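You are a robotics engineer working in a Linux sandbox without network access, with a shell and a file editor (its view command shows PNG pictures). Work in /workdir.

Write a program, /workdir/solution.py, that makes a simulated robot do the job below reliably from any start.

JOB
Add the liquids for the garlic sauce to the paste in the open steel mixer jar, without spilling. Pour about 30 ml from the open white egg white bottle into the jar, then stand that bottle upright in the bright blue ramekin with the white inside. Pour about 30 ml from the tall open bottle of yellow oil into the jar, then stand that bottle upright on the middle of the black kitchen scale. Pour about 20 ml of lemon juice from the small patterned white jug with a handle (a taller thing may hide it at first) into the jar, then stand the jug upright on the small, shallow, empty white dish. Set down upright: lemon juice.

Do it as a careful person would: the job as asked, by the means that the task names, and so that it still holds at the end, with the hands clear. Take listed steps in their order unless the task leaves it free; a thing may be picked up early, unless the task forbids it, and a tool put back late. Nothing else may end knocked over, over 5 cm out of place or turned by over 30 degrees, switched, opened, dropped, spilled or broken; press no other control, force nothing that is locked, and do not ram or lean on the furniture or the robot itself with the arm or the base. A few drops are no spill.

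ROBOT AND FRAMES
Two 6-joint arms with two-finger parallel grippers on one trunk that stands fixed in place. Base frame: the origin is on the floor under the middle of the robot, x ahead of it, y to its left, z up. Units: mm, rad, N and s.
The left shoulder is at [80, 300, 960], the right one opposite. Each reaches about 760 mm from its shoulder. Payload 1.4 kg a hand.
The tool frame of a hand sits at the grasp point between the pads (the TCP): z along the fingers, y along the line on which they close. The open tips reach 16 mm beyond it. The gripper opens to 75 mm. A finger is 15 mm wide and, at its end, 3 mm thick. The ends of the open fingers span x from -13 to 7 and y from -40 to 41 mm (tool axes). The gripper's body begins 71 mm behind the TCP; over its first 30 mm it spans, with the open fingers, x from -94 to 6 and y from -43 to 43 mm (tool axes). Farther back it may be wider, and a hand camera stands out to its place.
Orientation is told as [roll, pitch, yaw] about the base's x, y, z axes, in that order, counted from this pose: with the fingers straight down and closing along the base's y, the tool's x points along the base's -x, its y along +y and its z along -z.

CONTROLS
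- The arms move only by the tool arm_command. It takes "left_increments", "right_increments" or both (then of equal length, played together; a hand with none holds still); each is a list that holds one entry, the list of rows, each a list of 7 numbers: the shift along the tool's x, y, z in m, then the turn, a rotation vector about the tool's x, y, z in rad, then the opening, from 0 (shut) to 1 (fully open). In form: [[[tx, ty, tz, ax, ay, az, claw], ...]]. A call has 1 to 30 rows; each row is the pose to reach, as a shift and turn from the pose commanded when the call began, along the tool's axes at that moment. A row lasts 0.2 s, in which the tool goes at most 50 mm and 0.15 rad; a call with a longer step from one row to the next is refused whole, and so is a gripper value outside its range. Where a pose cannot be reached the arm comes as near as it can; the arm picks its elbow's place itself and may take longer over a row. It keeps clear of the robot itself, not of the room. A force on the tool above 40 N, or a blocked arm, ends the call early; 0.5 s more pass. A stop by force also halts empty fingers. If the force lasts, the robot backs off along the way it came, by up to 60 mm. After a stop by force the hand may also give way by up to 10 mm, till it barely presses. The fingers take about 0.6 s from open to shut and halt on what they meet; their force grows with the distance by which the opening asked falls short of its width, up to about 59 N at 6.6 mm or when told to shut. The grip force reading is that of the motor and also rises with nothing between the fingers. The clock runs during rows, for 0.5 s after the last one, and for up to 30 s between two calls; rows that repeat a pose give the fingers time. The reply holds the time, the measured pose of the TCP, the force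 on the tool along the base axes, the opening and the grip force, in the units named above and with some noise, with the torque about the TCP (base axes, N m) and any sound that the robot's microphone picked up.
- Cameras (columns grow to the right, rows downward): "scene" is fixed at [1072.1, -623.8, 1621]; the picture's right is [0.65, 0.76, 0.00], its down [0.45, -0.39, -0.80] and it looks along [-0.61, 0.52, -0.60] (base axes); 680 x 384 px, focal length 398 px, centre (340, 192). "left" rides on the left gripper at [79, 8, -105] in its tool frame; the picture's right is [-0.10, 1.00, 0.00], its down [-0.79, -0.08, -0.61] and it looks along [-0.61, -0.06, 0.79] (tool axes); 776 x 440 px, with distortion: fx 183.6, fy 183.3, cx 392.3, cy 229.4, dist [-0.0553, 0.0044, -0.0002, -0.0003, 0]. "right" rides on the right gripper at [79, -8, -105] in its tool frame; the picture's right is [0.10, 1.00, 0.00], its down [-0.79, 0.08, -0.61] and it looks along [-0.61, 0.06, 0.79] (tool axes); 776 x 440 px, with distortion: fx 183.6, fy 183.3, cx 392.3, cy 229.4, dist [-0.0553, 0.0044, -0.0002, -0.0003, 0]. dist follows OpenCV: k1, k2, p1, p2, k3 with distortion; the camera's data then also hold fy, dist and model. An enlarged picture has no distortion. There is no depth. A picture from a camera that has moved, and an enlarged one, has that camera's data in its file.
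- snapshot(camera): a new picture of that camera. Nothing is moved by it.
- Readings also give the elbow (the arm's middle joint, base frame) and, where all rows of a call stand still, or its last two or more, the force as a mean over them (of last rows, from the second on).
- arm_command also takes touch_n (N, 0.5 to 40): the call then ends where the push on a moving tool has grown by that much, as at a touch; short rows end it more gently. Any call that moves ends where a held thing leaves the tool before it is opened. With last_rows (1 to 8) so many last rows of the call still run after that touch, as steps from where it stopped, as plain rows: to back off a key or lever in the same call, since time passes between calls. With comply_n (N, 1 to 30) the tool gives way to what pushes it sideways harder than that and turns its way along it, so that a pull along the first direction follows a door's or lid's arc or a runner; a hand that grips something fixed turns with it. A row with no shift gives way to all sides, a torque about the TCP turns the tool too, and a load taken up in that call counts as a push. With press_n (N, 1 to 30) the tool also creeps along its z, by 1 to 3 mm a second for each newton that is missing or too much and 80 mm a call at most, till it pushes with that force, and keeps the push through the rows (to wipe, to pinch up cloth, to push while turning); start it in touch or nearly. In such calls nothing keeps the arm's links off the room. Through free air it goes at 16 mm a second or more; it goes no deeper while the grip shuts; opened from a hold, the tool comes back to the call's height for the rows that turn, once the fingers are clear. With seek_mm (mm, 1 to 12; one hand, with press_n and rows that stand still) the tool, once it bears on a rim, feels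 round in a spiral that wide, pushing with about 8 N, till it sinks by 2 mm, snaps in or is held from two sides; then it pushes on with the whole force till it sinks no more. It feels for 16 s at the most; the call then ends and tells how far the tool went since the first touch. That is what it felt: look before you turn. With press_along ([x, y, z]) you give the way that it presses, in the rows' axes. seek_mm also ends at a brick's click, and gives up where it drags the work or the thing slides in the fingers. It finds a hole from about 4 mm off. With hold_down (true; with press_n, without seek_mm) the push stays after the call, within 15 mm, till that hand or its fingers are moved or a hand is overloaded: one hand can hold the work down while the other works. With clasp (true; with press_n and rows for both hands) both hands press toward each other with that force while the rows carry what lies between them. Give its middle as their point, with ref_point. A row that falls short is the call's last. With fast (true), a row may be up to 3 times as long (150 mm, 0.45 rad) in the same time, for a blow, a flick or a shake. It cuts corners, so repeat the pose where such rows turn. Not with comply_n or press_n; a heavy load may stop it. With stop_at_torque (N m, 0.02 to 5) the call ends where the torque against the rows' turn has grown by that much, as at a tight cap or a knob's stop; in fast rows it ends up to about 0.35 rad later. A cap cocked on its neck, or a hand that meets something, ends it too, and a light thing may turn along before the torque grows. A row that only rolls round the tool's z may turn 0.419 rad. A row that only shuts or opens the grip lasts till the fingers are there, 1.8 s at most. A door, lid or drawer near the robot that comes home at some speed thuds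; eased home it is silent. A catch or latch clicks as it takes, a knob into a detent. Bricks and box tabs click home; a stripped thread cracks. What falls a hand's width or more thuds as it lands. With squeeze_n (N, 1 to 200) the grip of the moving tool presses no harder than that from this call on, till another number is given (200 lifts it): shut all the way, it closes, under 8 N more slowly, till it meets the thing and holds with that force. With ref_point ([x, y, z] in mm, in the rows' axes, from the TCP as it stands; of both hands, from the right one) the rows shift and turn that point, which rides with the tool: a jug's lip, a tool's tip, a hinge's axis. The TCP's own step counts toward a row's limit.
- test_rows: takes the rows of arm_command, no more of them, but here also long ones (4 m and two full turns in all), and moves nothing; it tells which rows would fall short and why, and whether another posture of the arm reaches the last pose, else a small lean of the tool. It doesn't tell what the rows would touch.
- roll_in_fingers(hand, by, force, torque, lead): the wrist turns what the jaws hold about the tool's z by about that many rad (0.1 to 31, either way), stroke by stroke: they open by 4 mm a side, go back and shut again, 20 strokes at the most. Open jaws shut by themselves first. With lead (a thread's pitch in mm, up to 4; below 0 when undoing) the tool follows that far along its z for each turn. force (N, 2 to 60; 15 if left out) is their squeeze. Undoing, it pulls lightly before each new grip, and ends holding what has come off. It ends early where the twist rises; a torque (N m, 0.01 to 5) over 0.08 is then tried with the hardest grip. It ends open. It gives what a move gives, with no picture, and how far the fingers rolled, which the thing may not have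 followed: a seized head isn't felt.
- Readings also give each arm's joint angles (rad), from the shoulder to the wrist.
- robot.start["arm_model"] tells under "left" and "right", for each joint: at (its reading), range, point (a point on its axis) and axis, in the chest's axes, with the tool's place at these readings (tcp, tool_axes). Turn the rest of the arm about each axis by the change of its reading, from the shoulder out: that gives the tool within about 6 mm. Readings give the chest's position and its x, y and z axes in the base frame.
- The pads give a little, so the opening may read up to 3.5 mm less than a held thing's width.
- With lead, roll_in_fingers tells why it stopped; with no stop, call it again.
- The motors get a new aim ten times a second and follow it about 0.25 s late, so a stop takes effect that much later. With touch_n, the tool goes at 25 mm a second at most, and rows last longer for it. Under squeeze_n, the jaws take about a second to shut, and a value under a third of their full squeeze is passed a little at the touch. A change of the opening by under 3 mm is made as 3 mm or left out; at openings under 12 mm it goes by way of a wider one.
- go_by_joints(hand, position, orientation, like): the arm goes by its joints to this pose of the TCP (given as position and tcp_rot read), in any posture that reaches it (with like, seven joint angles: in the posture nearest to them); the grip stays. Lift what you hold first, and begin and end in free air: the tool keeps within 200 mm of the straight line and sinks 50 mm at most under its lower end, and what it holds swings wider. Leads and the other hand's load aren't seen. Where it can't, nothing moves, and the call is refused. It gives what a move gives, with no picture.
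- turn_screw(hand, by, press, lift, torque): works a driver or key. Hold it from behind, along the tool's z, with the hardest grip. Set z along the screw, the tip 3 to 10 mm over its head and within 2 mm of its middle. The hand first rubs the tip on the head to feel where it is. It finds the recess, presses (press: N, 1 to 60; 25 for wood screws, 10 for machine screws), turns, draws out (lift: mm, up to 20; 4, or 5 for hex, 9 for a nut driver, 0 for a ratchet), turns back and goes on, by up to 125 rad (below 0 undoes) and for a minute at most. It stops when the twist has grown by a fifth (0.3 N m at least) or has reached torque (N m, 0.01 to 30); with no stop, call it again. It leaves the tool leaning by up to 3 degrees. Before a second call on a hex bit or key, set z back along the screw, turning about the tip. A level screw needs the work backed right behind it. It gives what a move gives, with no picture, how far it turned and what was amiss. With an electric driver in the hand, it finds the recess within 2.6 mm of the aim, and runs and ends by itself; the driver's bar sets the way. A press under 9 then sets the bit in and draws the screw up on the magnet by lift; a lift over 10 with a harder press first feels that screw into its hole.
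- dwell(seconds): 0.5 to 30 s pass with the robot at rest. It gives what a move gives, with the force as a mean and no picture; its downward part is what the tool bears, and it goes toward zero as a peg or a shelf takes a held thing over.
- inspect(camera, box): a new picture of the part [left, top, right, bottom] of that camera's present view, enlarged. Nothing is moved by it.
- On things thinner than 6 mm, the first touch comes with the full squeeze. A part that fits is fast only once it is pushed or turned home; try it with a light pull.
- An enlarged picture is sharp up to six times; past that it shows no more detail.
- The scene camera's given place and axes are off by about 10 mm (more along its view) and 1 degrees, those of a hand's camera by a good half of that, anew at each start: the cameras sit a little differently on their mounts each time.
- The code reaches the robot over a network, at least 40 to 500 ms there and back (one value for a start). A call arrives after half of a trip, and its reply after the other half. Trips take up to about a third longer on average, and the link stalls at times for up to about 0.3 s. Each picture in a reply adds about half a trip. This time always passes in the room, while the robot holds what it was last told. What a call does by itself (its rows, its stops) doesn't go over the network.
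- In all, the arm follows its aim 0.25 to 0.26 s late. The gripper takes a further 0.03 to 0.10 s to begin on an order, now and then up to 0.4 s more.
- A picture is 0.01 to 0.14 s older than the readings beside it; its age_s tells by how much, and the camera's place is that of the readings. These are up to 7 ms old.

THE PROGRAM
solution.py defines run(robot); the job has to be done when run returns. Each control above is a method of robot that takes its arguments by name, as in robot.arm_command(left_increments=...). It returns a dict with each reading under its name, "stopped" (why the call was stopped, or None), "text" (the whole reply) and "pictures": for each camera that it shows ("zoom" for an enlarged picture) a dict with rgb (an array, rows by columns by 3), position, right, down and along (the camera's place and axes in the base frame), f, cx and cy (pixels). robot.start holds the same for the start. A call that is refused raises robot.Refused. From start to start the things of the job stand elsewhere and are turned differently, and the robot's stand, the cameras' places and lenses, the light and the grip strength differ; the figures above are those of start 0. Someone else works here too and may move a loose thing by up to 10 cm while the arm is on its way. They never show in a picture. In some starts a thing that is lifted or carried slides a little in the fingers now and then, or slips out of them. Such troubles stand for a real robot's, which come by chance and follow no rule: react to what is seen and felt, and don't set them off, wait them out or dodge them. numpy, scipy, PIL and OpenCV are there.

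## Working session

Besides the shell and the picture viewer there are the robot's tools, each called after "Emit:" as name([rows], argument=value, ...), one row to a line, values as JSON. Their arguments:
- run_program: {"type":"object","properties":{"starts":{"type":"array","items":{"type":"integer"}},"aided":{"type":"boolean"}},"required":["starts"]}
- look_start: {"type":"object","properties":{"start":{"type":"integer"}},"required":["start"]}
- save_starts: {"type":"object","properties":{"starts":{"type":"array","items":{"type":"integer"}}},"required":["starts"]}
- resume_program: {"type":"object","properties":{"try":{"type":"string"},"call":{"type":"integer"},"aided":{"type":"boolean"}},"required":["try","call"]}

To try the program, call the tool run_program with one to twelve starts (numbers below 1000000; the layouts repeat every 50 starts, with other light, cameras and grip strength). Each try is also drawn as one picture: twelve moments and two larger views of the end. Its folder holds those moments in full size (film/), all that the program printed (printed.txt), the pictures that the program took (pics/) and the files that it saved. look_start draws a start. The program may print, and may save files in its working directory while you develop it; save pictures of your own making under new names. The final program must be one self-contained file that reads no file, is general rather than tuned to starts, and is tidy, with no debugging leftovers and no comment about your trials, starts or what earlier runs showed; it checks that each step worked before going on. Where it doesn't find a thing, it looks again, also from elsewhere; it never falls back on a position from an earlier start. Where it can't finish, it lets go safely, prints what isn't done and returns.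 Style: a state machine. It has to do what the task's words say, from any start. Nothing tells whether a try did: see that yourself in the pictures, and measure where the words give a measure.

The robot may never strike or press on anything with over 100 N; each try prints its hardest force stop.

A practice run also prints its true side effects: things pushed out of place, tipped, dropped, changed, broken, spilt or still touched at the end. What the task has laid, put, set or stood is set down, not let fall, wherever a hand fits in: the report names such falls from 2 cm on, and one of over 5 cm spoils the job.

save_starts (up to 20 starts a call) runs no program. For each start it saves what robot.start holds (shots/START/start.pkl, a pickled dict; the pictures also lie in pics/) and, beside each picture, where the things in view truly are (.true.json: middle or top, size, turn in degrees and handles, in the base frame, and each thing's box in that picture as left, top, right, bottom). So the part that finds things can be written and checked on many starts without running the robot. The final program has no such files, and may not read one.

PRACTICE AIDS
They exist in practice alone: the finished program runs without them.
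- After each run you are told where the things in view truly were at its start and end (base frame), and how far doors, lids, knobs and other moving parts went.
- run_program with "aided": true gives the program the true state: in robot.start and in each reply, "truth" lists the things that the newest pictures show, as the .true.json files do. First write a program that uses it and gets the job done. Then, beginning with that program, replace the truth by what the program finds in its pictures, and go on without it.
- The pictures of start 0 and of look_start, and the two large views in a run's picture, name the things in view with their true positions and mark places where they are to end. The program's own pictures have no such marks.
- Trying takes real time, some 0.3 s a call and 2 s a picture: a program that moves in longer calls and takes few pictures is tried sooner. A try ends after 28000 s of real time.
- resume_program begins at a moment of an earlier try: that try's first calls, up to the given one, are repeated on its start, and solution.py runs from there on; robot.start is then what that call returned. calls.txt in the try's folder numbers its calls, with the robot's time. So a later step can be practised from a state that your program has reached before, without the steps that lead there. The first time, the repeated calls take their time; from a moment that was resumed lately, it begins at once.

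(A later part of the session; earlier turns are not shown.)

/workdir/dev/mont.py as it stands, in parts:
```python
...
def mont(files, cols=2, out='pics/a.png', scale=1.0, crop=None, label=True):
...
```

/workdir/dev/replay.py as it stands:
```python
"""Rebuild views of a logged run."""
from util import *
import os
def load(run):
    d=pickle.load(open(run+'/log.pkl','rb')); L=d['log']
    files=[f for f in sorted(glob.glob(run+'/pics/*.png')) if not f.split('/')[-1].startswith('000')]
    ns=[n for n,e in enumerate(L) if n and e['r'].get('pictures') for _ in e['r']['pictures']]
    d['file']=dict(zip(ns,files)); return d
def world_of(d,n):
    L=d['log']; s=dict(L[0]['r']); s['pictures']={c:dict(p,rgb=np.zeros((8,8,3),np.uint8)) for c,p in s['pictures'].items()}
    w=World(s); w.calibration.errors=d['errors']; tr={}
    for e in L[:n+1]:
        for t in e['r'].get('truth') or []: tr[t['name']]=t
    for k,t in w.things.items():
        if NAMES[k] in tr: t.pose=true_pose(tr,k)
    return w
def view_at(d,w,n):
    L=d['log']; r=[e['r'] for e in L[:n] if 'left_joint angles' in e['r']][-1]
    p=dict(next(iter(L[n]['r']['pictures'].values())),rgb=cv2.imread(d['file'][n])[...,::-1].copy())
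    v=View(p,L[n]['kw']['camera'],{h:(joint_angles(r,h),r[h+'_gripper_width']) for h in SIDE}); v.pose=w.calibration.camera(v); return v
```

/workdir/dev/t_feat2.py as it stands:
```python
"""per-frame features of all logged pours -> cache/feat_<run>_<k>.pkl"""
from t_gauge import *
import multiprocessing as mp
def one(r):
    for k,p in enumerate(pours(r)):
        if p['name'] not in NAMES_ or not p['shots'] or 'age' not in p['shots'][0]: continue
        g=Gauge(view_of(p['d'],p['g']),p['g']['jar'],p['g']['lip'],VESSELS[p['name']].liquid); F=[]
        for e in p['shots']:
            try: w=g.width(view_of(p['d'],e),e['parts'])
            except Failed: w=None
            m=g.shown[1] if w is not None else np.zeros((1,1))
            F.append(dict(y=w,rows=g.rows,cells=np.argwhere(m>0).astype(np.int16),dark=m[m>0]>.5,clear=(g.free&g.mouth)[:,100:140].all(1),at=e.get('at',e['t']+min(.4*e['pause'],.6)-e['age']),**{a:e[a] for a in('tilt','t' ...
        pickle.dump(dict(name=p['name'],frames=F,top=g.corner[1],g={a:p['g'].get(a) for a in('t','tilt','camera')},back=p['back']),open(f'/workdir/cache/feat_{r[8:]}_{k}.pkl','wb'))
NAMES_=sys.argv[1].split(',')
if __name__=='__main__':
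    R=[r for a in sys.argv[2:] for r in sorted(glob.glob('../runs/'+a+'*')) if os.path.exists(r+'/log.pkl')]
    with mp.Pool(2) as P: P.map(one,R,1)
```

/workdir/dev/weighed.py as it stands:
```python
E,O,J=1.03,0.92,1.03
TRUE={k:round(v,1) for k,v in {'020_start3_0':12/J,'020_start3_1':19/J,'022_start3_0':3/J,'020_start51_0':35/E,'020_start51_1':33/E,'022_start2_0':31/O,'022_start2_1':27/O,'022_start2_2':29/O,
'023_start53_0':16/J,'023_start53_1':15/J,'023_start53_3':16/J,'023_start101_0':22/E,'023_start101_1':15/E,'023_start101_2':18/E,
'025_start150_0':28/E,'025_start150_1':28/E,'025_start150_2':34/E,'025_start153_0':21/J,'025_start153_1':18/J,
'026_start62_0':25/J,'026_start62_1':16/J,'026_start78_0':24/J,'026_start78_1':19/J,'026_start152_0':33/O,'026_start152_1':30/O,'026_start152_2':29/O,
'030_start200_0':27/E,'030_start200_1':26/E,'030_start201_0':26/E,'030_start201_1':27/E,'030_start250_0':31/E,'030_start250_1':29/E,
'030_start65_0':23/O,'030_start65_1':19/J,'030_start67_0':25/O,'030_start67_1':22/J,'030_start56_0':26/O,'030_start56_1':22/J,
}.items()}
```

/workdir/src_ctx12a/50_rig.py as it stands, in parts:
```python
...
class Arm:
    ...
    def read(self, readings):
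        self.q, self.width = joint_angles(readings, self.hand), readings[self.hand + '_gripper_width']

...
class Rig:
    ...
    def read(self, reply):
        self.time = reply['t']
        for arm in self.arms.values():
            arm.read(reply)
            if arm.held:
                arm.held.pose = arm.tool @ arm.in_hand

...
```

Emit:
run_program(starts=[31,32,33,152,17,26,24,16], aided=true)

```text
start 31: the program ran to its end; ended at 565 s after 496 calls; force stops 0; side effects: none; picture: runs/034_start31/film.png
truly, at the start (base frame, mm): egg white bottle middle [415.0, 177.0, 969.0], turned -58.0 degrees; steel mixer jar middle [554.0, -20.0, 986.0], turned -180.0 degrees; ramekin middle [557.0, 288.0, 923.0], turned -9.0 degrees; oil bottle middle [503.0, -191.0, 1009.0], turned 115.0 degrees; kitchen scale pan top [498.0, -350.0, 918.0], turned -90.0 degrees; lemon juice jug middle [620.0, -184.0, 940.0], turned 90.0 degrees; dip dish middle [391.0, -146.0, 913.0], turned -5.0 degrees; kitchen scale tare button middle [394.0, -405.0, 919.0], slid to -0.0 (shut 0.0, open 2.0); egg white bottle cap middle [450.0, 350.0, 908.0], turned -90.0 degrees; kitchen scale middle [480.0, -350.0, 909.0], turned -90.0 degrees; lid clip middle [410.0, 591.0, 918.0], turned to 0.0 degrees (shut 0.0, open 95.0); lid clip middle [536.0, 534.0, 918.0], turned to 0.0 degrees (shut 0.0, open 95.0); domed lid middle [490.0, 600.0, 950.0], turned -90.0 degrees; small feed cap middle [490.0, 600.0, 1004.0], turned -90.0 degrees; top drawer middle [589.0, -58.0, 779.0], slid to 0.0 (shut 0.0, open 475.0); whipping rotor middle [570.0, -20.0, 941.0], turned to -0.0 degrees (shut 0.0, open 360.0)
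truly, at the end (base frame, mm): egg white bottle middle [415.0, 177.0, 969.0], turned -58.0 degrees; steel mixer jar middle [554.0, -20.0, 986.0], turned -180.0 degrees; ramekin middle [557.0, 288.0, 923.0], turned -9.0 degrees; oil bottle middle [392.0, -147.0, 1017.0], turned 127.0 degrees; kitchen scale pan top [498.0, -350.0, 918.0], turned -90.0 degrees; lemon juice jug middle [509.0, -343.0, 958.0], turned 36.0 degrees; dip dish middle [391.0, -146.0, 913.0], turned -5.0 degrees; kitchen scale tare button middle [394.0, -405.0, 919.0], slid to -0.0 (shut 0.0, open 2.0); kitchen scale middle [480.0, -350.0, 909.0], turned -90.0 degrees; egg white bottle cap middle [450.0, 350.0, 908.0], turned -90.0 degrees; small feed cap middle [490.0, 600.0, 1004.0], turned -90.0 degrees; lid clip middle [410.0, 591.0, 918.0], turned to 0.0 degrees (shut 0.0, open 95.0); lid clip middle [536.0, 534.0, 918.0], turned to 0.0 degrees (shut 0.0, open 95.0); domed lid middle [490.0, 600.0, 950.0], turned -90.0 degrees; salt pot middle [650.0, -515.0, 920.0], turned -90.0 degrees; speed dial middle [662.0, 103.0, 970.0], turned to 0.0 degrees (shut 0.0, open 120.0)
truly, parts that move: kitchen scale tare button slides from 0 (shut) to 2 (open) mm: -0 at the start, -0 to -0 on the way, -0 at the end; lid clip turns from 0 (shut) to 95 (open) degrees: 0 at the start, 0 to 0 on the way, 0 at the end; lid clip turns from 0 (shut) to 95 (open) degrees: 0 at the start, 0 to 0 on the way, 0 at the end; top drawer slides from 0 (shut) to 475 (open) mm: 0 at the start, 0 to 0 on the way, 0 at the end; whipping rotor turns from 0 (shut) to 360 (open) degrees: -0 at the start, -0 to -0 on the way, 0 at the end; speed dial turns from 0 (shut) to 120 (open) degrees: 0 at the start, 0 to 0 on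 the way, 0 at the end; overload reset button slides from 0 (shut) to 3 (open) mm: -0 at the start, -0 to -0 on the way, -0 at the end; drive coupler turns from 0 (shut) to 360 (open) degrees: -0 at the start, -0 to -0 on the way, -0 at the end
sim 563.6 real 3707 MB 443 poured {'egg': 0, 'oil': 0, 'jug': 0} left [] [('est', [('oil', 30.1), ('oil', 29.9), ('jug', 19.8)])]

start 32: the program ran to its end; ended at 507 s after 502 calls; force stops 0; side effects: none; picture: runs/034_start32/film.png
truly, at the start (base frame, mm): egg white bottle middle [517.0, 152.0, 969.0], turned 2.0 degrees; steel mixer jar middle [654.0, -20.0, 986.0], turned -180.0 degrees; ramekin middle [594.0, 251.0, 923.0], turned -87.0 degrees; oil bottle middle [635.0, -162.0, 1009.0], turned -131.0 degrees; kitchen scale pan top [598.0, -350.0, 918.0], turned -90.0 degrees; lemon juice jug middle [730.0, -225.0, 940.0], turned -90.0 degrees; dip dish middle [488.0, -182.0, 913.0], turned -172.0 degrees; kitchen scale tare button middle [494.0, -405.0, 919.0], slid to -0.0 (shut 0.0, open 2.0); egg white bottle cap middle [550.0, 350.0, 908.0], turned -90.0 degrees; kitchen scale middle [580.0, -350.0, 909.0], turned -90.0 degrees; lid clip middle [510.0, 591.0, 918.0], turned to 0.0 degrees (shut 0.0, open 95.0); lid clip middle [636.0, 534.0, 918.0], turned to 0.0 degrees (shut 0.0, open 95.0); domed lid middle [590.0, 600.0, 950.0], turned -90.0 degrees; small feed cap middle [590.0, 600.0, 1004.0], turned -90.0 degrees; top drawer middle [689.0, -58.0, 779.0], slid to 0.0 (shut 0.0, open 475.0); whipping rotor middle [670.0, -20.0, 941.0], turned to -0.0 degrees (shut 0.0, open 360.0)
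truly, at the end (base frame, mm): egg white bottle middle [517.0, 152.0, 969.0], turned 2.0 degrees; steel mixer jar middle [654.0, -20.0, 986.0], turned -180.0 degrees; ramekin middle [594.0, 251.0, 923.0], turned -87.0 degrees; oil bottle middle [490.0, -181.0, 1017.0], turned -121.0 degrees; kitchen scale pan top [598.0, -350.0, 918.0], turned -90.0 degrees; lemon juice jug middle [602.0, -359.0, 958.0], turned -42.0 degrees; dip dish middle [488.0, -182.0, 913.0], turned -172.0 degrees; kitchen scale tare button middle [494.0, -405.0, 919.0], slid to -0.0 (shut 0.0, open 2.0); kitchen scale middle [580.0, -350.0, 909.0], turned -90.0 degrees; egg white bottle cap middle [550.0, 350.0, 908.0], turned -90.0 degrees; small feed cap middle [590.0, 600.0, 1004.0], turned -90.0 degrees; lid clip middle [510.0, 591.0, 918.0], turned to 0.0 degrees (shut 0.0, open 95.0); salt pot middle [750.0, -515.0, 920.0], turned -90.0 degrees; domed lid middle [590.0, 600.0, 950.0], turned -90.0 degrees; lid clip middle [636.0, 534.0, 918.0], turned to 0.0 degrees (shut 0.0, open 95.0)
truly, parts that move: kitchen scale tare button slides from 0 (shut) to 2 (open) mm: -0 at the start, -0 to -0 on the way, -0 at the end; lid clip turns from 0 (shut) to 95 (open) degrees: 0 at the start, 0 to 0 on the way, 0 at the end; lid clip turns from 0 (shut) to 95 (open) degrees: 0 at the start, 0 to 0 on the way, 0 at the end; top drawer slides from 0 (shut) to 475 (open) mm: 0 at the start, 0 to 0 on the way, 0 at the end; whipping rotor turns from 0 (shut) to 360 (open) degrees: -0 at the start, -0 to -0 on the way, -0 at the end; speed dial turns from 0 (shut) to 120 (open) degrees: 0 at the start, 0 to 0 on the way, 0 at the end; overload reset button slides from 0 (shut) to 3 (open) mm: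 -0 at the start, -0 to -0 on the way, -0 at the end; lid clip turns from 0 (shut) to 95 (open) degrees: 0 at the start, 0 to 0 on the way, 0 at the end
sim 506.1 real 4186 MB 434 poured {'egg': 0, 'oil': 0, 'jug': 0} left [] ['203 carry_to_jar: the jar is not where it was', ('est', [('oil', 29.8), ('oil', 29.6), ('jug', 19.9)])]

start 33: the program ran to its end; ended at 394 s after 511 calls; force stops 0; side effects: none; picture: runs/034_start33/film.png
truly, at the start (base frame, mm): egg white bottle middle [589.0, 239.0, 969.0], turned 40.0 degrees; steel mixer jar middle [636.0, -4.0, 986.0], turned -178.0 degrees; ramekin middle [631.0, 346.0, 923.0], turned -90.0 degrees; oil bottle middle [638.0, -214.0, 1009.0], turned 103.0 degrees; kitchen scale pan top [598.0, -350.0, 918.0], turned -90.0 degrees; lemon juice jug middle [730.0, -225.0, 940.0], turned -90.0 degrees; dip dish middle [533.0, -172.0, 913.0], turned 9.0 degrees; kitchen scale tare button middle [494.0, -405.0, 919.0], slid to -0.0 (shut 0.0, open 2.0); egg white bottle cap middle [550.0, 350.0, 908.0], turned -90.0 degrees; kitchen scale middle [580.0, -350.0, 909.0], turned -90.0 degrees; lid clip middle [510.0, 591.0, 918.0], turned to 0.0 degrees (shut 0.0, open 95.0); lid clip middle [636.0, 534.0, 918.0], turned to 0.0 degrees (shut 0.0, open 95.0); domed lid middle [590.0, 600.0, 950.0], turned -90.0 degrees; small feed cap middle [590.0, 600.0, 1004.0], turned -90.0 degrees; top drawer middle [689.0, -58.0, 779.0], slid to 0.0 (shut 0.0, open 475.0); salt pot middle [750.0, -515.0, 920.0], turned -90.0 degrees
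truly, at the end (base frame, mm): egg white bottle middle [589.0, 239.0, 969.0], turned 40.0 degrees; steel mixer jar middle [636.0, -4.0, 986.0], turned -178.0 degrees; ramekin middle [631.0, 346.0, 923.0], turned -90.0 degrees; oil bottle middle [532.0, -176.0, 1017.0], turned 110.0 degrees; kitchen scale pan top [598.0, -353.0, 918.0], turned -91.0 degrees; lemon juice jug middle [611.0, -362.0, 958.0], turned -53.0 degrees; dip dish middle [533.0, -172.0, 913.0], turned 9.0 degrees; kitchen scale tare button middle [494.0, -407.0, 919.0], slid to -0.0 (shut 0.0, open 2.0); kitchen scale middle [580.0, -353.0, 909.0], turned -91.0 degrees; egg white bottle cap middle [550.0, 350.0, 908.0], turned -90.0 degrees; salt pot middle [750.0, -515.0, 920.0], turned -90.0 degrees; lid clip middle [510.0, 591.0, 918.0], turned to 0.0 degrees (shut 0.0, open 95.0); small feed cap middle [590.0, 600.0, 1004.0], turned -90.0 degrees; domed lid middle [590.0, 600.0, 950.0], turned -90.0 degrees; lid clip middle [636.0, 534.0, 918.0], turned to 0.0 degrees (shut 0.0, open 95.0)
truly, parts that move: kitchen scale tare button slides from 0 (shut) to 2 (open) mm: -0 at the start, -0 to -0 on the way, -0 at the end; lid clip turns from 0 (shut) to 95 (open) degrees: 0 at the start, 0 to 0 on the way, 0 at the end; lid clip turns from 0 (shut) to 95 (open) degrees: 0 at the start, 0 to 0 on the way, 0 at the end; top drawer slides from 0 (shut) to 475 (open) mm: 0 at the start, 0 to 0 on the way, 0 at the end; whipping rotor turns from 0 (shut) to 360 (open) degrees: -0 at the start, -0 to -0 on the way, -0 at the end; speed dial turns from 0 (shut) to 120 (open) degrees: 0 at the start, 0 to 0 on the way, 0 at the end; overload reset button slides from 0 (shut) to 3 (open) mm: -0 at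 the start, -0 to -0 on the way, -0 at the end; lid clip turns from 0 (shut) to 95 (open) degrees: 0 at the start, 0 to 0 on the way, 0 at the end
sim 394.1 real 3388 MB 424 poured {'egg': 0, 'oil': 0, 'jug': 0} left [] [('est', [('oil', 29.9), ('oil', 29.5), ('jug', 19.7)])]

start 152: the program ran to its end; ended at 381 s after 253 calls; force stops 0; side effects: none; picture: runs/034_start152/film.png
truly, at the start (base frame, mm): egg white bottle middle [507.0, 181.0, 969.0], turned -60.0 degrees; steel mixer jar middle [554.0, -20.0, 986.0], turned -180.0 degrees; ramekin middle [568.0, 311.0, 923.0], turned -142.0 degrees; oil bottle middle [537.0, -210.0, 1009.0], turned -100.0 degrees; kitchen scale pan top [498.0, -350.0, 918.0], turned -90.0 degrees; lemon juice jug middle [630.0, -225.0, 940.0], turned -90.0 degrees; dip dish middle [387.0, -150.0, 913.0], turned -177.0 degrees; kitchen scale tare button middle [394.0, -405.0, 919.0], slid to -0.0 (shut 0.0, open 2.0); egg white bottle cap middle [450.0, 350.0, 908.0], turned -90.0 degrees; kitchen scale middle [480.0, -350.0, 909.0], turned -90.0 degrees; lid clip middle [410.0, 591.0, 918.0], turned to 0.0 degrees (shut 0.0, open 95.0); lid clip middle [536.0, 534.0, 918.0], turned to 0.0 degrees (shut 0.0, open 95.0); domed lid middle [490.0, 600.0, 950.0], turned -90.0 degrees; small feed cap middle [490.0, 600.0, 1004.0], turned -90.0 degrees; top drawer middle [589.0, -58.0, 779.0], slid to 0.0 (shut 0.0, open 475.0); whipping rotor middle [570.0, -20.0, 941.0], turned to -0.0 degrees (shut 0.0, open 360.0)
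truly, at the end (base frame, mm): egg white bottle middle [507.0, 181.0, 969.0], turned -60.0 degrees; steel mixer jar middle [554.0, -20.0, 986.0], turned 180.0 degrees; ramekin middle [568.0, 311.0, 923.0], turned -142.0 degrees; oil bottle middle [501.0, -351.0, 1027.0], turned -112.0 degrees; kitchen scale pan top [498.0, -350.0, 918.0], turned -90.0 degrees; lemon juice jug middle [630.0, -225.0, 940.0], turned -90.0 degrees; dip dish middle [387.0, -150.0, 913.0], turned -177.0 degrees; kitchen scale tare button middle [394.0, -405.0, 919.0], slid to -0.0 (shut 0.0, open 2.0); kitchen scale middle [480.0, -350.0, 909.0], turned -90.0 degrees; egg white bottle cap middle [450.0, 350.0, 908.0], turned -90.0 degrees; small feed cap middle [490.0, 600.0, 1004.0], turned -90.0 degrees; lid clip middle [536.0, 534.0, 918.0], turned to 0.0 degrees (shut 0.0, open 95.0); domed lid middle [490.0, 600.0, 950.0], turned -90.0 degrees; salt pot middle [650.0, -515.0, 920.0], turned -90.0 degrees; speed dial middle [662.0, 103.0, 970.0], turned to 0.0 degrees (shut 0.0, open 120.0)
truly, parts that move: kitchen scale tare button slides from 0 (shut) to 2 (open) mm: -0 at the start, -0 to -0 on the way, -0 at the end; lid clip turns from 0 (shut) to 95 (open) degrees: 0 at the start, 0 to 0 on the way, 0 at the end; lid clip turns from 0 (shut) to 95 (open) degrees: 0 at the start, 0 to 0 on the way, 0 at the end; top drawer slides from 0 (shut) to 475 (open) mm: 0 at the start, 0 to 0 on the way, 0 at the end; whipping rotor turns from 0 (shut) to 360 (open) degrees: -0 at the start, -0 to -0 on the way, 0 at the end; speed dial turns from 0 (shut) to 120 (open) degrees: 0 at the start, 0 to 0 on the way, 0 at the end; overload reset button slides from 0 (shut) to 3 (open)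 mm: -0 at the start, -0 to -0 on the way, -0 at the end; drive coupler turns from 0 (shut) to 360 (open) degrees: -0 at the start, -0 to -0 on the way, -0 at the end
sim 379.5 real 2872 MB 406 poured {'egg': 0, 'oil': 0, 'jug': 0} left [] [('est', [('oil', 29.9), ('oil', 29.7)])]

start 17: the program ran to its end; ended at 323 s after 441 calls; force stops 0; side effects: none; picture: runs/034_start17/film.png
truly, at the start (base frame, mm): egg white bottle middle [521.0, 155.0, 969.0], turned -87.0 degrees; steel mixer jar middle [554.0, 30.0, 986.0], turned -180.0 degrees; ramekin middle [576.0, 330.0, 923.0], turned -97.0 degrees; oil bottle middle [503.0, -139.0, 1009.0], turned 0.0 degrees; kitchen scale pan top [498.0, -300.0, 918.0], turned -90.0 degrees; lemon juice jug middle [602.0, -146.0, 940.0], turned 114.0 degrees; dip dish middle [410.0, -90.0, 913.0], turned -90.0 degrees; egg white bottle cap middle [450.0, 400.0, 908.0], turned -90.0 degrees; kitchen scale middle [480.0, -300.0, 909.0], turned -90.0 degrees; lid clip middle [410.0, 641.0, 918.0], turned to 0.0 degrees (shut 0.0, open 95.0); lid clip middle [536.0, 584.0, 918.0], turned to 0.0 degrees (shut 0.0, open 95.0); salt pot middle [650.0, -465.0, 920.0], turned -90.0 degrees; speed dial middle [662.0, 153.0, 970.0], turned to 0.0 degrees (shut 0.0, open 120.0); domed lid middle [490.0, 650.0, 950.0], turned -90.0 degrees; top drawer middle [589.0, -8.0, 779.0], slid to 0.0 (shut 0.0, open 475.0)
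truly, at the end (base frame, mm): egg white bottle middle [521.0, 155.0, 969.0], turned -87.0 degrees; steel mixer jar middle [554.0, 30.0, 986.0], turned -180.0 degrees; ramekin middle [576.0, 330.0, 923.0], turned -97.0 degrees; oil bottle middle [498.0, -302.0, 1027.0], turned -11.0 degrees; kitchen scale pan top [498.0, -300.0, 918.0], turned -90.0 degrees; lemon juice jug middle [602.0, -146.0, 940.0], turned 114.0 degrees; dip dish middle [410.0, -90.0, 913.0], turned -90.0 degrees; kitchen scale tare button middle [394.0, -355.0, 919.0], slid to -0.0 (shut 0.0, open 2.0); kitchen scale middle [480.0, -300.0, 909.0], turned -90.0 degrees; egg white bottle cap middle [450.0, 400.0, 908.0], turned -90.0 degrees; small feed cap middle [490.0, 650.0, 1004.0], turned -90.0 degrees; salt pot middle [650.0, -465.0, 920.0], turned -90.0 degrees; lid clip middle [536.0, 584.0, 918.0], turned to 0.0 degrees (shut 0.0, open 95.0); domed lid middle [490.0, 650.0, 950.0], turned -90.0 degrees; speed dial middle [662.0, 153.0, 970.0], turned to 0.0 degrees (shut 0.0, open 120.0); drive coupler middle [750.0, 200.0, 1075.0], turned to -0.0 degrees (shut 0.0, open 360.0)
truly, parts that move: lid clip turns from 0 (shut) to 95 (open) degrees: 0 at the start, 0 to 0 on the way, 0 at the end; lid clip turns from 0 (shut) to 95 (open) degrees: 0 at the start, 0 to 0 on the way, 0 at the end; speed dial turns from 0 (shut) to 120 (open) degrees: 0 at the start, 0 to 0 on the way, 0 at the end; top drawer slides from 0 (shut) to 475 (open) mm: 0 at the start, 0 to 0 on the way, 0 at the end; drive coupler turns from 0 (shut) to 360 (open) degrees: -0 at the start, -0 to -0 on the way, -0 at the end; kitchen scale tare button slides from 0 (shut) to 2 (open) mm: -0 at the start, -0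 to -0 on the way, -0 at the end; lid clip turns from 0 (shut) to 95 (open) degrees: 0 at the start, 0 to 0 on the way, 0 at the end; overload reset button slides from 0 (shut) to 3 (open) mm: -0 at the start, -0 to -0 on the way, -0 at the end
sim 323.0 real 2823 MB 394 poured {'egg': 0, 'oil': 0, 'jug': 0} left [] [('est', [('oil', 0.0), ('oil', 29.8), ('oil', 29.9)])]

start 26: the program ran to its end; ended at 217 s after 232 calls; force stops 0; side effects: none; picture: runs/034_start26/film.png
truly, at the start (base frame, mm): egg white bottle middle [436.0, 294.0, 969.0], turned -125.0 degrees; steel mixer jar middle [551.0, 12.0, 986.0], turned -89.0 degrees; ramekin middle [541.0, 258.0, 923.0], turned 75.0 degrees; oil bottle middle [529.0, -153.0, 1009.0], turned 121.0 degrees; kitchen scale pan top [498.0, -300.0, 918.0], turned -90.0 degrees; lemon juice jug middle [638.0, -184.0, 940.0], turned 92.0 degrees; dip dish middle [393.0, -143.0, 913.0], turned 7.0 degrees; kitchen scale tare button middle [394.0, -355.0, 919.0], slid to -0.0 (shut 0.0, open 2.0); kitchen scale middle [480.0, -300.0, 909.0], turned -90.0 degrees; egg white bottle cap middle [450.0, 400.0, 908.0], turned -90.0 degrees; lid clip middle [410.0, 641.0, 918.0], turned to 0.0 degrees (shut 0.0, open 95.0); domed lid middle [490.0, 650.0, 950.0], turned -90.0 degrees; lid clip middle [536.0, 584.0, 918.0], turned to 0.0 degrees (shut 0.0, open 95.0); small feed cap middle [490.0, 650.0, 1004.0], turned -90.0 degrees; salt pot middle [650.0, -465.0, 920.0], turned -90.0 degrees; top drawer middle [589.0, -8.0, 779.0], slid to 0.0 (shut 0.0, open 475.0)
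truly, at the end (base frame, mm): egg white bottle middle [436.0, 294.0, 969.0], turned -125.0 degrees; steel mixer jar middle [551.0, 12.0, 986.0], turned -89.0 degrees; ramekin middle [541.0, 258.0, 923.0], turned 75.0 degrees; oil bottle middle [503.0, -300.0, 1027.0], turned 104.0 degrees; kitchen scale pan top [498.0, -300.0, 918.0], turned -90.0 degrees; lemon juice jug middle [638.0, -184.0, 940.0], turned 92.0 degrees; dip dish middle [393.0, -143.0, 913.0], turned 7.0 degrees; kitchen scale tare button middle [394.0, -355.0, 919.0], slid to -0.0 (shut 0.0, open 2.0); kitchen scale middle [480.0, -300.0, 909.0], turned -90.0 degrees; egg white bottle cap middle [450.0, 400.0, 908.0], turned -90.0 degrees; small feed cap middle [490.0, 650.0, 1004.0], turned -90.0 degrees; salt pot middle [650.0, -465.0, 920.0], turned -90.0 degrees; lid clip middle [536.0, 584.0, 918.0], turned to 0.0 degrees (shut 0.0, open 95.0); domed lid middle [490.0, 650.0, 950.0], turned -90.0 degrees; speed dial middle [662.0, 153.0, 970.0], turned to 0.0 degrees (shut 0.0, open 120.0); drive coupler middle [750.0, 200.0, 1075.0], turned to -0.0 degrees (shut 0.0, open 360.0)
truly, parts that move: kitchen scale tare button slides from 0 (shut) to 2 (open) mm: -0 at the start, -0 to -0 on the way, -0 at the end; lid clip turns from 0 (shut) to 95 (open) degrees: 0 at the start, 0 to 0 on the way, 0 at the end; lid clip turns from 0 (shut) to 95 (open) degrees: 0 at the start, 0 to 0 on the way, 0 at the end; top drawer slides from 0 (shut) to 475 (open) mm: 0 at the start, 0 to 0 on the way, 0 at the end; speed dial turns from 0 (shut) to 120 (open) degrees: 0 at the start, 0 to 0 on the way, 0 at the end; lid clip turns from 0 (shut) to 95 (open) degrees: 0 at the start, 0 to 0 on the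 way, 0 at the end; drive coupler turns from 0 (shut) to 360 (open) degrees: -0 at the start, -0 to -0 on the way, -0 at the end; overload reset button slides from 0 (shut) to 3 (open) mm: -0 at the start, -0 to -0 on the way, -0 at the end
sim 216.7 real 1645 MB 630 poured {'egg': 0, 'oil': 0, 'jug': 0} left [] [('est', [('oil', 0.0), ('oil', 29.9)])]

start 24: the program ran to its end; ended at 205 s after 230 calls; force stops 0; side effects: none; picture: runs/034_start24/film.png
truly, at the start (base frame, mm): egg white bottle middle [558.0, 60.0, 969.0], turned 166.0 degrees; steel mixer jar middle [554.0, -70.0, 986.0], turned -180.0 degrees; ramekin middle [485.0, 205.0, 923.0], turned 119.0 degrees; oil bottle middle [552.0, -198.0, 1009.0], turned 175.0 degrees; kitchen scale pan top [498.0, -400.0, 918.0], turned -90.0 degrees; lemon juice jug middle [653.0, -285.0, 940.0], turned -95.0 degrees; dip dish middle [420.0, -248.0, 913.0], turned 5.0 degrees; egg white bottle cap middle [450.0, 300.0, 908.0], turned -90.0 degrees; kitchen scale tare button middle [394.0, -455.0, 919.0], slid to -0.0 (shut 0.0, open 2.0); kitchen scale middle [480.0, -400.0, 909.0], turned -90.0 degrees; lid clip middle [410.0, 541.0, 918.0], turned to 0.0 degrees (shut 0.0, open 95.0); lid clip middle [536.0, 484.0, 918.0], turned to 0.0 degrees (shut 0.0, open 95.0); domed lid middle [490.0, 550.0, 950.0], turned -90.0 degrees; small feed cap middle [490.0, 550.0, 1004.0], turned -90.0 degrees; top drawer middle [589.0, -108.0, 779.0], slid to 0.0 (shut 0.0, open 475.0); second drawer middle [589.0, -108.0, 635.0], slid to 0.0 (shut 0.0, open 475.0)
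truly, at the end (base frame, mm): egg white bottle middle [558.0, 60.0, 969.0], turned 166.0 degrees; steel mixer jar middle [554.0, -70.0, 986.0], turned -180.0 degrees; ramekin middle [485.0, 205.0, 923.0], turned 119.0 degrees; oil bottle middle [497.0, -403.0, 1027.0], turned 122.0 degrees; kitchen scale pan top [498.0, -400.0, 918.0], turned -90.0 degrees; lemon juice jug middle [653.0, -285.0, 940.0], turned -95.0 degrees; dip dish middle [420.0, -248.0, 913.0], turned 5.0 degrees; kitchen scale tare button middle [394.0, -455.0, 919.0], slid to -0.0 (shut 0.0, open 2.0); kitchen scale middle [480.0, -400.0, 909.0], turned -90.0 degrees; egg white bottle cap middle [450.0, 300.0, 908.0], turned -90.0 degrees; small feed cap middle [490.0, 550.0, 1004.0], turned -90.0 degrees; lid clip middle [410.0, 541.0, 918.0], turned to 0.0 degrees (shut 0.0, open 95.0); domed lid middle [490.0, 550.0, 950.0], turned -90.0 degrees; lid clip middle [536.0, 484.0, 918.0], turned to 0.0 degrees (shut 0.0, open 95.0); salt pot middle [650.0, -565.0, 920.0], turned -90.0 degrees
truly, parts that move: kitchen scale tare button slides from 0 (shut) to 2 (open) mm: -0 at the start, -0 to -0 on the way, -0 at the end; lid clip turns from 0 (shut) to 95 (open) degrees: 0 at the start, 0 to 0 on the way, 0 at the end; lid clip turns from 0 (shut) to 95 (open) degrees: 0 at the start, 0 to 0 on the way, 0 at the end; top drawer slides from 0 (shut) to 475 (open) mm: 0 at the start, 0 to 0 on the way, 0 at the end; second drawer slides from 0 (shut) to 475 (open) mm: 0 at the start, 0 to 0 on the way, 0 at the end; speed dial turns from 0 (shut) to 120 (open) degrees: 0 at the start, 0 to 0 on the way, 0 at the end; drive coupler turns from 0 (shut) to 360 (open) degrees: -0 at the start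, -0 to -0 on the way, -0 at the end; overload reset button slides from 0 (shut) to 3 (open) mm: -0 at the start, -0 to -0 on the way, -0 at the end
sim 204.8 real 1671 MB 384 poured {'egg': 0, 'oil': 0, 'jug': 0} left [] [('est', [('oil', 0.0), ('oil', 29.7)])]

start 16: the program ran to its end; ended at 232 s after 231 calls; force stops 0; side effects: none; picture: runs/034_start16/film.png
truly, at the start (base frame, mm): egg white bottle middle [620.0, 163.0, 969.0], turned -93.0 degrees; steel mixer jar middle [619.0, 20.0, 986.0], turned 176.0 degrees; ramekin middle [667.0, 282.0, 923.0], turned -103.0 degrees; oil bottle middle [622.0, -152.0, 1009.0], turned 28.0 degrees; kitchen scale pan top [598.0, -350.0, 918.0], turned -90.0 degrees; lemon juice jug middle [730.0, -225.0, 940.0], turned -90.0 degrees; dip dish middle [496.0, -177.0, 913.0], turned 13.0 degrees; kitchen scale tare button middle [494.0, -405.0, 919.0], slid to -0.0 (shut 0.0, open 2.0); egg white bottle cap middle [550.0, 350.0, 908.0], turned -90.0 degrees; kitchen scale middle [580.0, -350.0, 909.0], turned -90.0 degrees; lid clip middle [510.0, 591.0, 918.0], turned to 0.0 degrees (shut 0.0, open 95.0); lid clip middle [636.0, 534.0, 918.0], turned to 0.0 degrees (shut 0.0, open 95.0); domed lid middle [590.0, 600.0, 950.0], turned -90.0 degrees; small feed cap middle [590.0, 600.0, 1004.0], turned -90.0 degrees; top drawer middle [689.0, -58.0, 779.0], slid to 0.0 (shut 0.0, open 475.0); salt pot middle [750.0, -515.0, 920.0], turned -90.0 degrees
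truly, at the end (base frame, mm): egg white bottle middle [620.0, 163.0, 969.0], turned -93.0 degrees; steel mixer jar middle [619.0, 20.0, 986.0], turned 176.0 degrees; ramekin middle [667.0, 282.0, 923.0], turned -103.0 degrees; oil bottle middle [597.0, -351.0, 1027.0], turned 10.0 degrees; kitchen scale pan top [598.0, -350.0, 918.0], turned -90.0 degrees; lemon juice jug middle [730.0, -225.0, 940.0], turned -90.0 degrees; dip dish middle [496.0, -177.0, 913.0], turned 13.0 degrees; kitchen scale tare button middle [494.0, -405.0, 919.0], slid to -0.0 (shut 0.0, open 2.0); kitchen scale middle [580.0, -350.0, 909.0], turned -90.0 degrees; egg white bottle cap middle [550.0, 350.0, 908.0], turned -90.0 degrees; salt pot middle [750.0, -515.0, 920.0], turned -90.0 degrees; small feed cap middle [590.0, 600.0, 1004.0], turned -90.0 degrees; lid clip middle [510.0, 591.0, 918.0], turned to 0.0 degrees (shut 0.0, open 95.0); domed lid middle [590.0, 600.0, 950.0], turned -90.0 degrees; lid clip middle [636.0, 534.0, 918.0], turned to 0.0 degrees (shut 0.0, open 95.0)
truly, parts that move: kitchen scale tare button slides from 0 (shut) to 2 (open) mm: -0 at the start, -0 to -0 on the way, -0 at the end; lid clip turns from 0 (shut) to 95 (open) degrees: 0 at the start, 0 to 0 on the way, 0 at the end; lid clip turns from 0 (shut) to 95 (open) degrees: 0 at the start, 0 to 0 on the way, 0 at the end; top drawer slides from 0 (shut) to 475 (open) mm: 0 at the start, 0 to 0 on the way, 0 at the end; speed dial turns from 0 (shut) to 120 (open) degrees: 0 at the start, 0 to 0 on the way, 0 at the end; overload reset button slides from 0 (shut) to 3 (open) mm: -0 at the start, -0 to -0 on the way, -0 at the end; lid clip turns from 0 (shut) to 95 (open) degrees: 0 at the start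, 0 to 0 on the way, 0 at the end; second drawer slides from 0 (shut) to 475 (open) mm: 0 at the start, 0 to 0 on the way, 0 at the end
sim 231.5 real 1736 MB 387 poured {'egg': 0, 'oil': 0, 'jug': 0} left [] [('est', [('oil', 0.0), ('oil', 29.9)])]
```

```bash
cd /workdir/dev; cat > wshow.py <<'E'
from mont import mont
import glob,cv2,sys,numpy as np
ims=[]
for a in sys.argv[2:]:
    for f in sorted(glob.glob('../runs/'+a+'*/w*.png')):
        im=cv2.copyMakeBorder(cv2.imread(f),16,2,2,2,cv2.BORDER_CONSTANT); cv2.putText(im,f.split('/')[2].replace('_start','.')+' '+f.split('/')[3][:-4],(2,12),0,.42,(0,255,255),1); ims.append(im)
mont(ims,int(sys.argv[1]),out='../pics/a.png',scale=1.2)
E
python3 wshow.py 8 034 026_start152; python3 t_feat2.py oil,jug 034
```

```text
(no output)
```

View /workdir/pics/a.png

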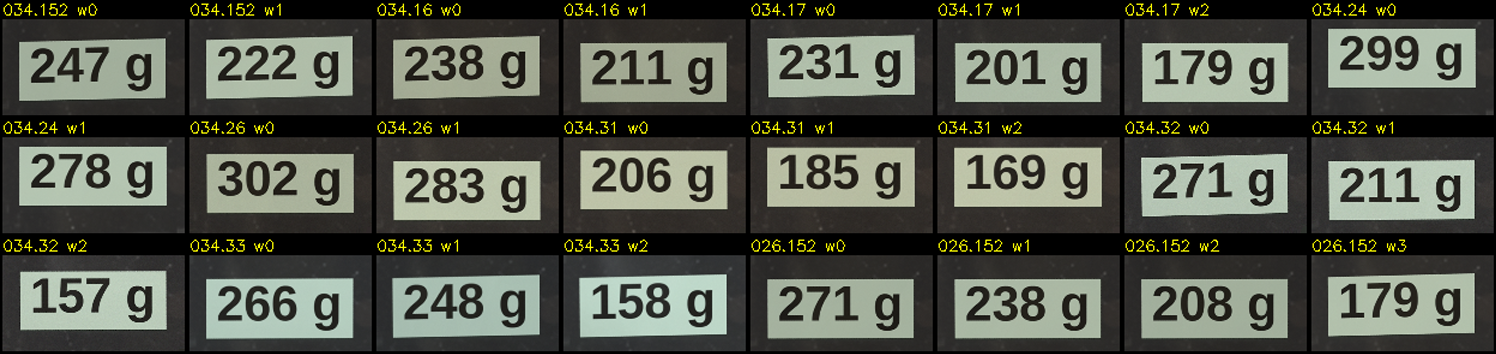

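```bash
cd /workdir/dev; python3 - <<'E'
s=open('weighed.py').read()
s=s.replace("}.items()}","""'034_start152_0':24/O,'034_start152_1':25/O,'034_start16_0':27/O,'034_start17_0':30/O,'034_start17_1':22/O,'034_start24_0':21/O,'034_start26_0':19/O,
'034_start31_0':21/O,'034_start31_1':21/O,'034_start31_2':21/J,'034_start32_0':23/O,'034_start32_1':60/O,'034_start32_2':25/J,'034_start33_0':24/O,'034_start33_1':18/O,'034_start33_2':25/J,
}.items()}""")
open('weighed.py','w').write(s)
E
awk '$1>=165 && $1<=330' ../runs/034_start32/notes.txt | cut -c1-170; grep -n "jar is not" ../runs/034_start32/notes.txt
```

```text
167 STATE choose 177.00
167 STATE approach 177.00
173 stays oil 0.56 [0.54 0.47 0.44] [1.00 0.98 0.93]
173 stays scale 1.44 [0.82 0.76 0.65 0.78] [0.45 0.87 0.88 0.91]
173 stays jar 1.16 [0.58 0.60 0.63 0.61 0.61] [0.41 1.00 0.82 0.63 0.74]
173 grip 22.54 right -5.96 92 16
175 sight oil 0.53 0.86 [ 3.6  1.6 -0.2  0.2  0.6 -0. ]
176 STATE reach_in 186.20
177 sight oil 0.64 0.89 [-1.2 -1.   1.8 -0.3  0.6  0. ]
179 sight oil 0.63 0.90 [-0.9 -1.3 -0.6 -0.3  0.7  0. ]
181 sight oil 0.60 0.71 [-1.1 -0.6  0.2 -0.5  0.6 -0. ]
184 STATE close 195.00
185 closed 59.60
186 sight oil 0.68 0.54 [-0.5 -2.8  0.8 -0.2  0.6 -0. ]
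186 first 0.68 0.55 [-0.2 -0.1 -0.  -0.2  0.8 -0. ]
186 STATE lift 196.70
188 held 0.21 0.44 0.81 [ -4.5   1.8 -49.3   1.1   1.9  -0. ] 2.07 59.60
188 STATE choose 200.00
188 STATE carry_to_jar 200.00
193 stays scale 0.98 [0.82 0.74 0.63 0.58] [0.45 0.87 0.98 0.27]
193 stays jar 1.05 [0.56 0.59 0.63 0.62 0.54] [0.41 1.00 0.82 0.64 0.45]
193 pour 18.54 99.22 0 20 aside 80.00
195 sight jar 0.51 0.91 [-4.9 -0.9  0.1 -0.3  0.4  1.3]
197 sight jar 0.51 0.51 [ -8.3 -16.4   2.2  -0.2  -0.6   2. ]
200 held 0.17 0.30 0.80 [ -0.4   2.6 -47.9   0.5   0.6   0. ] 2.12 59.60
200 sight jar 0.39 0.33 [-0.5  3.   1.8 -0.5 -0.2 -2.5]
203 stays jar -0.02 [0.19 0.34 0.39] [1.00 0.65 0.34]
203 find jar 0.63 [0.63 0.64 0.42]
203 STATE recover 215.60
204 held 0.18 0.31 0.81 [ -1.9   2.2 -48.2   0.3   1.    0. ] 2.12 59.60
204 STATE choose 215.60
204 STATE carry_to_jar 215.60
210 stays scale 1.16 [0.82 0.77 0.72] [0.45 0.98 0.99]
210 stays jar 0.92 [0.56 0.58 0.62 0.61 0.35] [0.41 1.00 0.82 0.61 0.33]
210 pour 18.47 99.46 0 20 aside 80.00
213 held 0.16 0.39 0.71 [-13.2  -2.6  -7.3  -0.6   5.6   0. ] 2.25 59.60
213 sight jar 0.38 0.31 [-1.8 -3.   0.9 -0.2 -0.  -0.2]
216 stays jar 0.62 [0.60 0.58 0.38] [1.00 0.89 0.32]
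216 STATE tip_over 227.40
218 held 0.19 0.32 0.80 [ 15.3 -38.5 -21.9   0.5  -2.5   0. ] 2.27 59.60
221 watch left 137 0.57 0.90 [ 5.8 -2.6  0.7 -0.4 -0.7  1.2]
221 STATE pour 233.80
223    t 236.51 cmd 68.00 tilt 67.99 flow 0.00 model 0.00 poured 0.00 fill 264.73 rows 137
225    t 238.50 cmd 71.00 tilt 71.00 flow 0.00 model 0.00 poured 0.00 fill 264.73 rows 137
227    t 240.59 cmd 74.00 tilt 74.12 flow 0.00 model 0.00 poured 0.00 fill 264.58 rows 137
229    t 242.70 cmd 77.00 tilt 77.23 flow 0.00 model 0.00 poured 0.00 fill 264.09 rows 137
231    t 244.79 cmd 80.00 tilt 80.32 flow 0.00 model 0.00 poured 0.00 fill 262.15 rows 137
233    t 246.10 cmd 80.83 tilt 81.12 flow 0.00 model 0.00 poured 0.00 fill 260.76 rows 137
235    t 247.38 cmd 81.28 tilt 81.18 flow 0.00 model 0.00 poured 0.00 fill 258.52 rows 137
237    t 248.67 cmd 82.19 tilt 82.48 flow 0.00 model 0.00 poured 0.00 fill 258.20 rows 137
239    t 249.98 cmd 82.19 tilt 82.48 flow 0.00 model 0.01 poured 0.01 fill 251.78 rows 137
241    t 251.30 cmd 82.89 tilt 83.23 flow 0.00 model 0.00 poured 0.00 fill 251.26 rows 137
243    t 252.46 cmd 82.90 tilt 83.23 flow 0.00 model 0.01 poured 0.01 fill 245.39 rows 137
245    t 253.80 cmd 83.56 tilt 83.72 flow 0.00 model 0.00 poured 0.00 fill 244.87 rows 137
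247    t 255.07 cmd 83.76 tilt 84.23 flow 0.00 model 0.01 poured 0.01 fill 240.16 rows 137
249    t 256.65 cmd 83.87 tilt 84.23 flow 0.00 model 0.01 poured 0.02 fill 233.89 rows 137
251    t 257.90 cmd 84.45 tilt 84.55 flow 0.00 model 0.00 poured 0.00 fill 233.32 rows 137
253    t 259.20 cmd 84.77 tilt 84.96 flow 0.00 model 0.01 poured 0.01 fill 229.12 rows 137
255    t 260.48 cmd 84.97 tilt 85.32 flow 0.00 model 0.01 poured 0.01 fill 222.92 rows 137
257    t 261.78 cmd 85.18 tilt 85.29 flow 0.00 model 0.01 poured 0.01 fill 216.71 rows 137
259    t 262.94 cmd 85.76 tilt 86.13 flow 0.00 model 0.00 poured 0.00 fill 216.28 rows 137
261    t 264.30 cmd 85.76 tilt 86.13 flow 0.00 model 0.04 poured 0.05 fill 202.11 rows 137
263    t 265.58 cmd 86.10 tilt 86.50 flow 0.00 model 0.00 poured 0.01 fill 200.78 rows 137
265    t 266.90 cmd 86.31 tilt 86.50 flow 0.00 model 0.01 poured 0.02 fill 193.74 rows 137
267    t 268.20 cmd 86.84 tilt 87.24 flow 0.00 model 0.00 poured 0.01 fill 193.01 rows 137
269    t 269.49 cmd 86.84 tilt 87.24 flow 0.00 model 0.04 poured 0.06 fill 178.35 rows 137
271    t 270.79 cmd 87.10 tilt 87.72 flow 0.02 model 0.28 poured 0.97 fill 209.68 rows 137
272    t 271.16 cmd 87.10 tilt 87.72 flow 0.40 model 2.03 poured 1.90 fill 214.10 rows 137
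273    t 271.55 cmd 87.10 tilt 87.72 flow 0.07 model 1.82 poured 2.36 fill 213.23 rows 137
274    t 271.93 cmd 87.10 tilt 87.72 flow 0.00 model 1.68 poured 3.01 fill 213.19 rows 137
275    t 272.29 cmd 87.10 tilt 87.72 flow 0.30 model 1.62 poured 3.87 fill 213.95 rows 137
277    t 273.58 cmd 87.10 tilt 87.77 flow 0.00 model 1.29 poured 5.69 fill 213.88 rows 137
278    t 273.97 cmd 87.10 tilt 87.77 flow 0.00 model 1.38 poured 6.21 fill 213.83 rows 137
279    t 274.35 cmd 87.10 tilt 87.77 flow 0.05 model 1.25 poured 6.30 fill 212.98 rows 137
280    t 274.73 cmd 87.10 tilt 87.77 flow 0.05 model 1.13 poured 6.41 fill 212.25 rows 137
281    t 275.07 cmd 87.10 tilt 87.77 flow 0.05 model 1.02 poured 6.41 fill 211.44 rows 137
283    t 276.27 cmd 87.31 tilt 87.74 flow 0.20 model 0.90 poured 8.13 fill 212.64 rows 137
284    t 276.62 cmd 87.31 tilt 87.74 flow 0.23 model 0.80 poured 8.82 fill 213.31 rows 137
285    t 277.00 cmd 87.31 tilt 87.74 flow 0.10 model 0.76 poured 9.30 fill 213.62 rows 137
286    t 277.36 cmd 87.31 tilt 87.74 flow 0.10 model 0.74 poured 9.81 fill 214.00 rows 137
287    t 277.71 cmd 87.31 tilt 87.74 flow 0.10 model 0.72 poured 10.40 fill 214.52 rows 137
289    t 279.19 cmd 87.53 tilt 87.74 flow 0.10 model 0.61 poured 12.10 fill 215.56 rows 137
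290    t 279.60 cmd 87.53 tilt 87.74 flow 0.10 model 0.62 poured 13.51 fill 217.15 rows 137
291    t 279.99 cmd 87.53 tilt 87.74 flow 0.10 model 0.65 poured 15.26 fill 219.19 rows 137
292    t 280.38 cmd 87.53 tilt 87.74 flow 0.10 model 0.67 poured 17.07 fill 221.25 rows 137
293    t 280.76 cmd 87.53 tilt 87.74 flow 0.10 model 0.68 poured 18.63 fill 222.96 rows 137
295    t 282.00 cmd 87.82 tilt 88.41 flow 0.10 model 0.64 poured 20.44 fill 224.25 rows 137
296    t 282.38 cmd 87.82 tilt 88.41 flow 0.10 model 2.74 poured 21.41 fill 224.38 rows 137
297    t 282.75 cmd 87.82 tilt 88.41 flow 0.10 model 2.61 poured 22.51 fill 224.51 rows 137
298    t 283.10 cmd 87.82 tilt 88.41 flow 0.10 model 2.49 poured 23.50 fill 224.63 rows 137
299    t 283.48 cmd 87.82 tilt 88.41 flow 0.10 model 2.37 poured 24.49 fill 224.72 rows 137
300    t 283.87 cmd 87.82 tilt 88.41 flow 0.10 model 2.25 poured 25.43 fill 224.78 rows 137
301    t 284.24 cmd 87.82 tilt 88.41 flow 0.09 model 2.14 poured 26.27 fill 224.82 rows 137
302    t 284.60 cmd 87.82 tilt 88.41 flow 0.10 model 2.04 poured 27.04 fill 224.84 rows 137
302 STATE tip_back 281.80
305 poured 29.63
305 STATE choose 291.80
305 STATE carry_to_goal 291.80
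311 stays scale 1.03 [0.81 0.77 0.60] [0.45 0.98 0.95]
311 stays jar 0.91 [0.55 0.58 0.60 0.60 0.40] [0.41 1.00 0.82 0.63 0.35]
312 held 0.17 0.39 0.80 [ -2.4  -1.3 -48.5   0.3   0.8  -0. ] 2.17 59.40
314 sight scale 0.00 0.00 [ 0. -0.  0. -0.  0. -0.]
317 stays scale 0.77 [0.75 0.67] [0.99 1.00]
319 sight scale 0.80 0.26 [ 8.3 -7.  -1.4  0.  -0.2  0.5]
321 sight scale 0.77 0.27 [-6.7  3.5  1.3  0.   0.2 -0.9]
322 STATE set_down 310.40
323 held 0.20 0.45 0.81 [ -2.8   0.9 -49.5   1.    1.8  -0. ] 0.10 59.40
323 SLID [  1.4   2.6 137.9]
323 sight scale 0.93 0.15 [-3.6 -0.5 -1.7 -0.2  0.1  0.4]
326 stays scale 0.76 [0.76 0.65] [0.86 0.92]
144:carry to jar: the jar is not where it was
```

```bash
cd /workdir/dev; cat calls.py; python3 calls.py 034_start32 186,188,200,218,219,220,272,287,299 3 0.8; awk '$1>=322 && $1<=350' ../runs/034_start32/notes.txt | cut -c1-170
```

```text
from replay import *
import sys
d=load('../runs/'+sys.argv[1]); ims=[]
crop=eval(sys.argv[5]) if len(sys.argv)>5 else None
for n in eval('['+sys.argv[2]+']'):
    f=d['file'][n]; im=cv2.imread(f)
    if crop and im.shape[1]==776 and 'zoom' not in f: im=im[crop[1]:crop[3],crop[0]:crop[2]]
    if 'zoom' not in f and 'scene' not in f: im=im[::-1,::-1].copy()
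    cv2.putText(im,str(n),(3,16),0,0.6,(0,255,255),2); ims.append(im)
mont(ims,int(sys.argv[3]),out='../pics/a.png',scale=float(sys.argv[4]))
322 STATE set_down 310.40
323 held 0.20 0.45 0.81 [ -2.8   0.9 -49.5   1.    1.8  -0. ] 0.10 59.40
323 SLID [  1.4   2.6 137.9]
323 sight scale 0.93 0.15 [-3.6 -0.5 -1.7 -0.2  0.1  0.4]
326 stays scale 0.76 [0.76 0.65] [0.86 0.92]
333 over [ 0.1  1.   3.2 -0.   0.2  0.3]
335 down [ 1.5  0.3  2.8 -0.2 -1.3  0. ] [-0.1  0.2 -0.1  1.2 -0.   0. ]
335 STATE release 321.10
338 sight oil 0.60 0.85 [-0.   1.9  1.7 -0.7  0.3  0. ]
338 sight scale 0.97 0.29 [-2.4  2.9 -0.4 -0.5  0.3  0.3]
338 seated [-1.6 -0.6  2.1] 0.73
341 STATE choose 326.70
341 STATE approach 326.70
347 stays oil 0.57 [0.54 0.46 0.47] [1.00 0.98 0.93]
347 stays scale 1.42 [0.82 0.75 0.65 0.77] [0.45 0.86 0.87 0.90]
347 stays jar 1.07 [0.55 0.58 0.57 0.61 0.61] [0.41 1.00 0.81 0.64 0.74]
347 grip 24.00 right -5.86 92 16
349 sight oil 0.56 0.89 [ 1.   3.  -0.4  0.2  0.7 -0. ]
350 STATE reach_in 336.20Traceback (most recent call last):
  File "/workdir/dev/calls.py", line 6, in <module>
    f=d['file'][n]; im=cv2.imread(f)
      ~~~~~~~~~^^^
KeyError: 219
```

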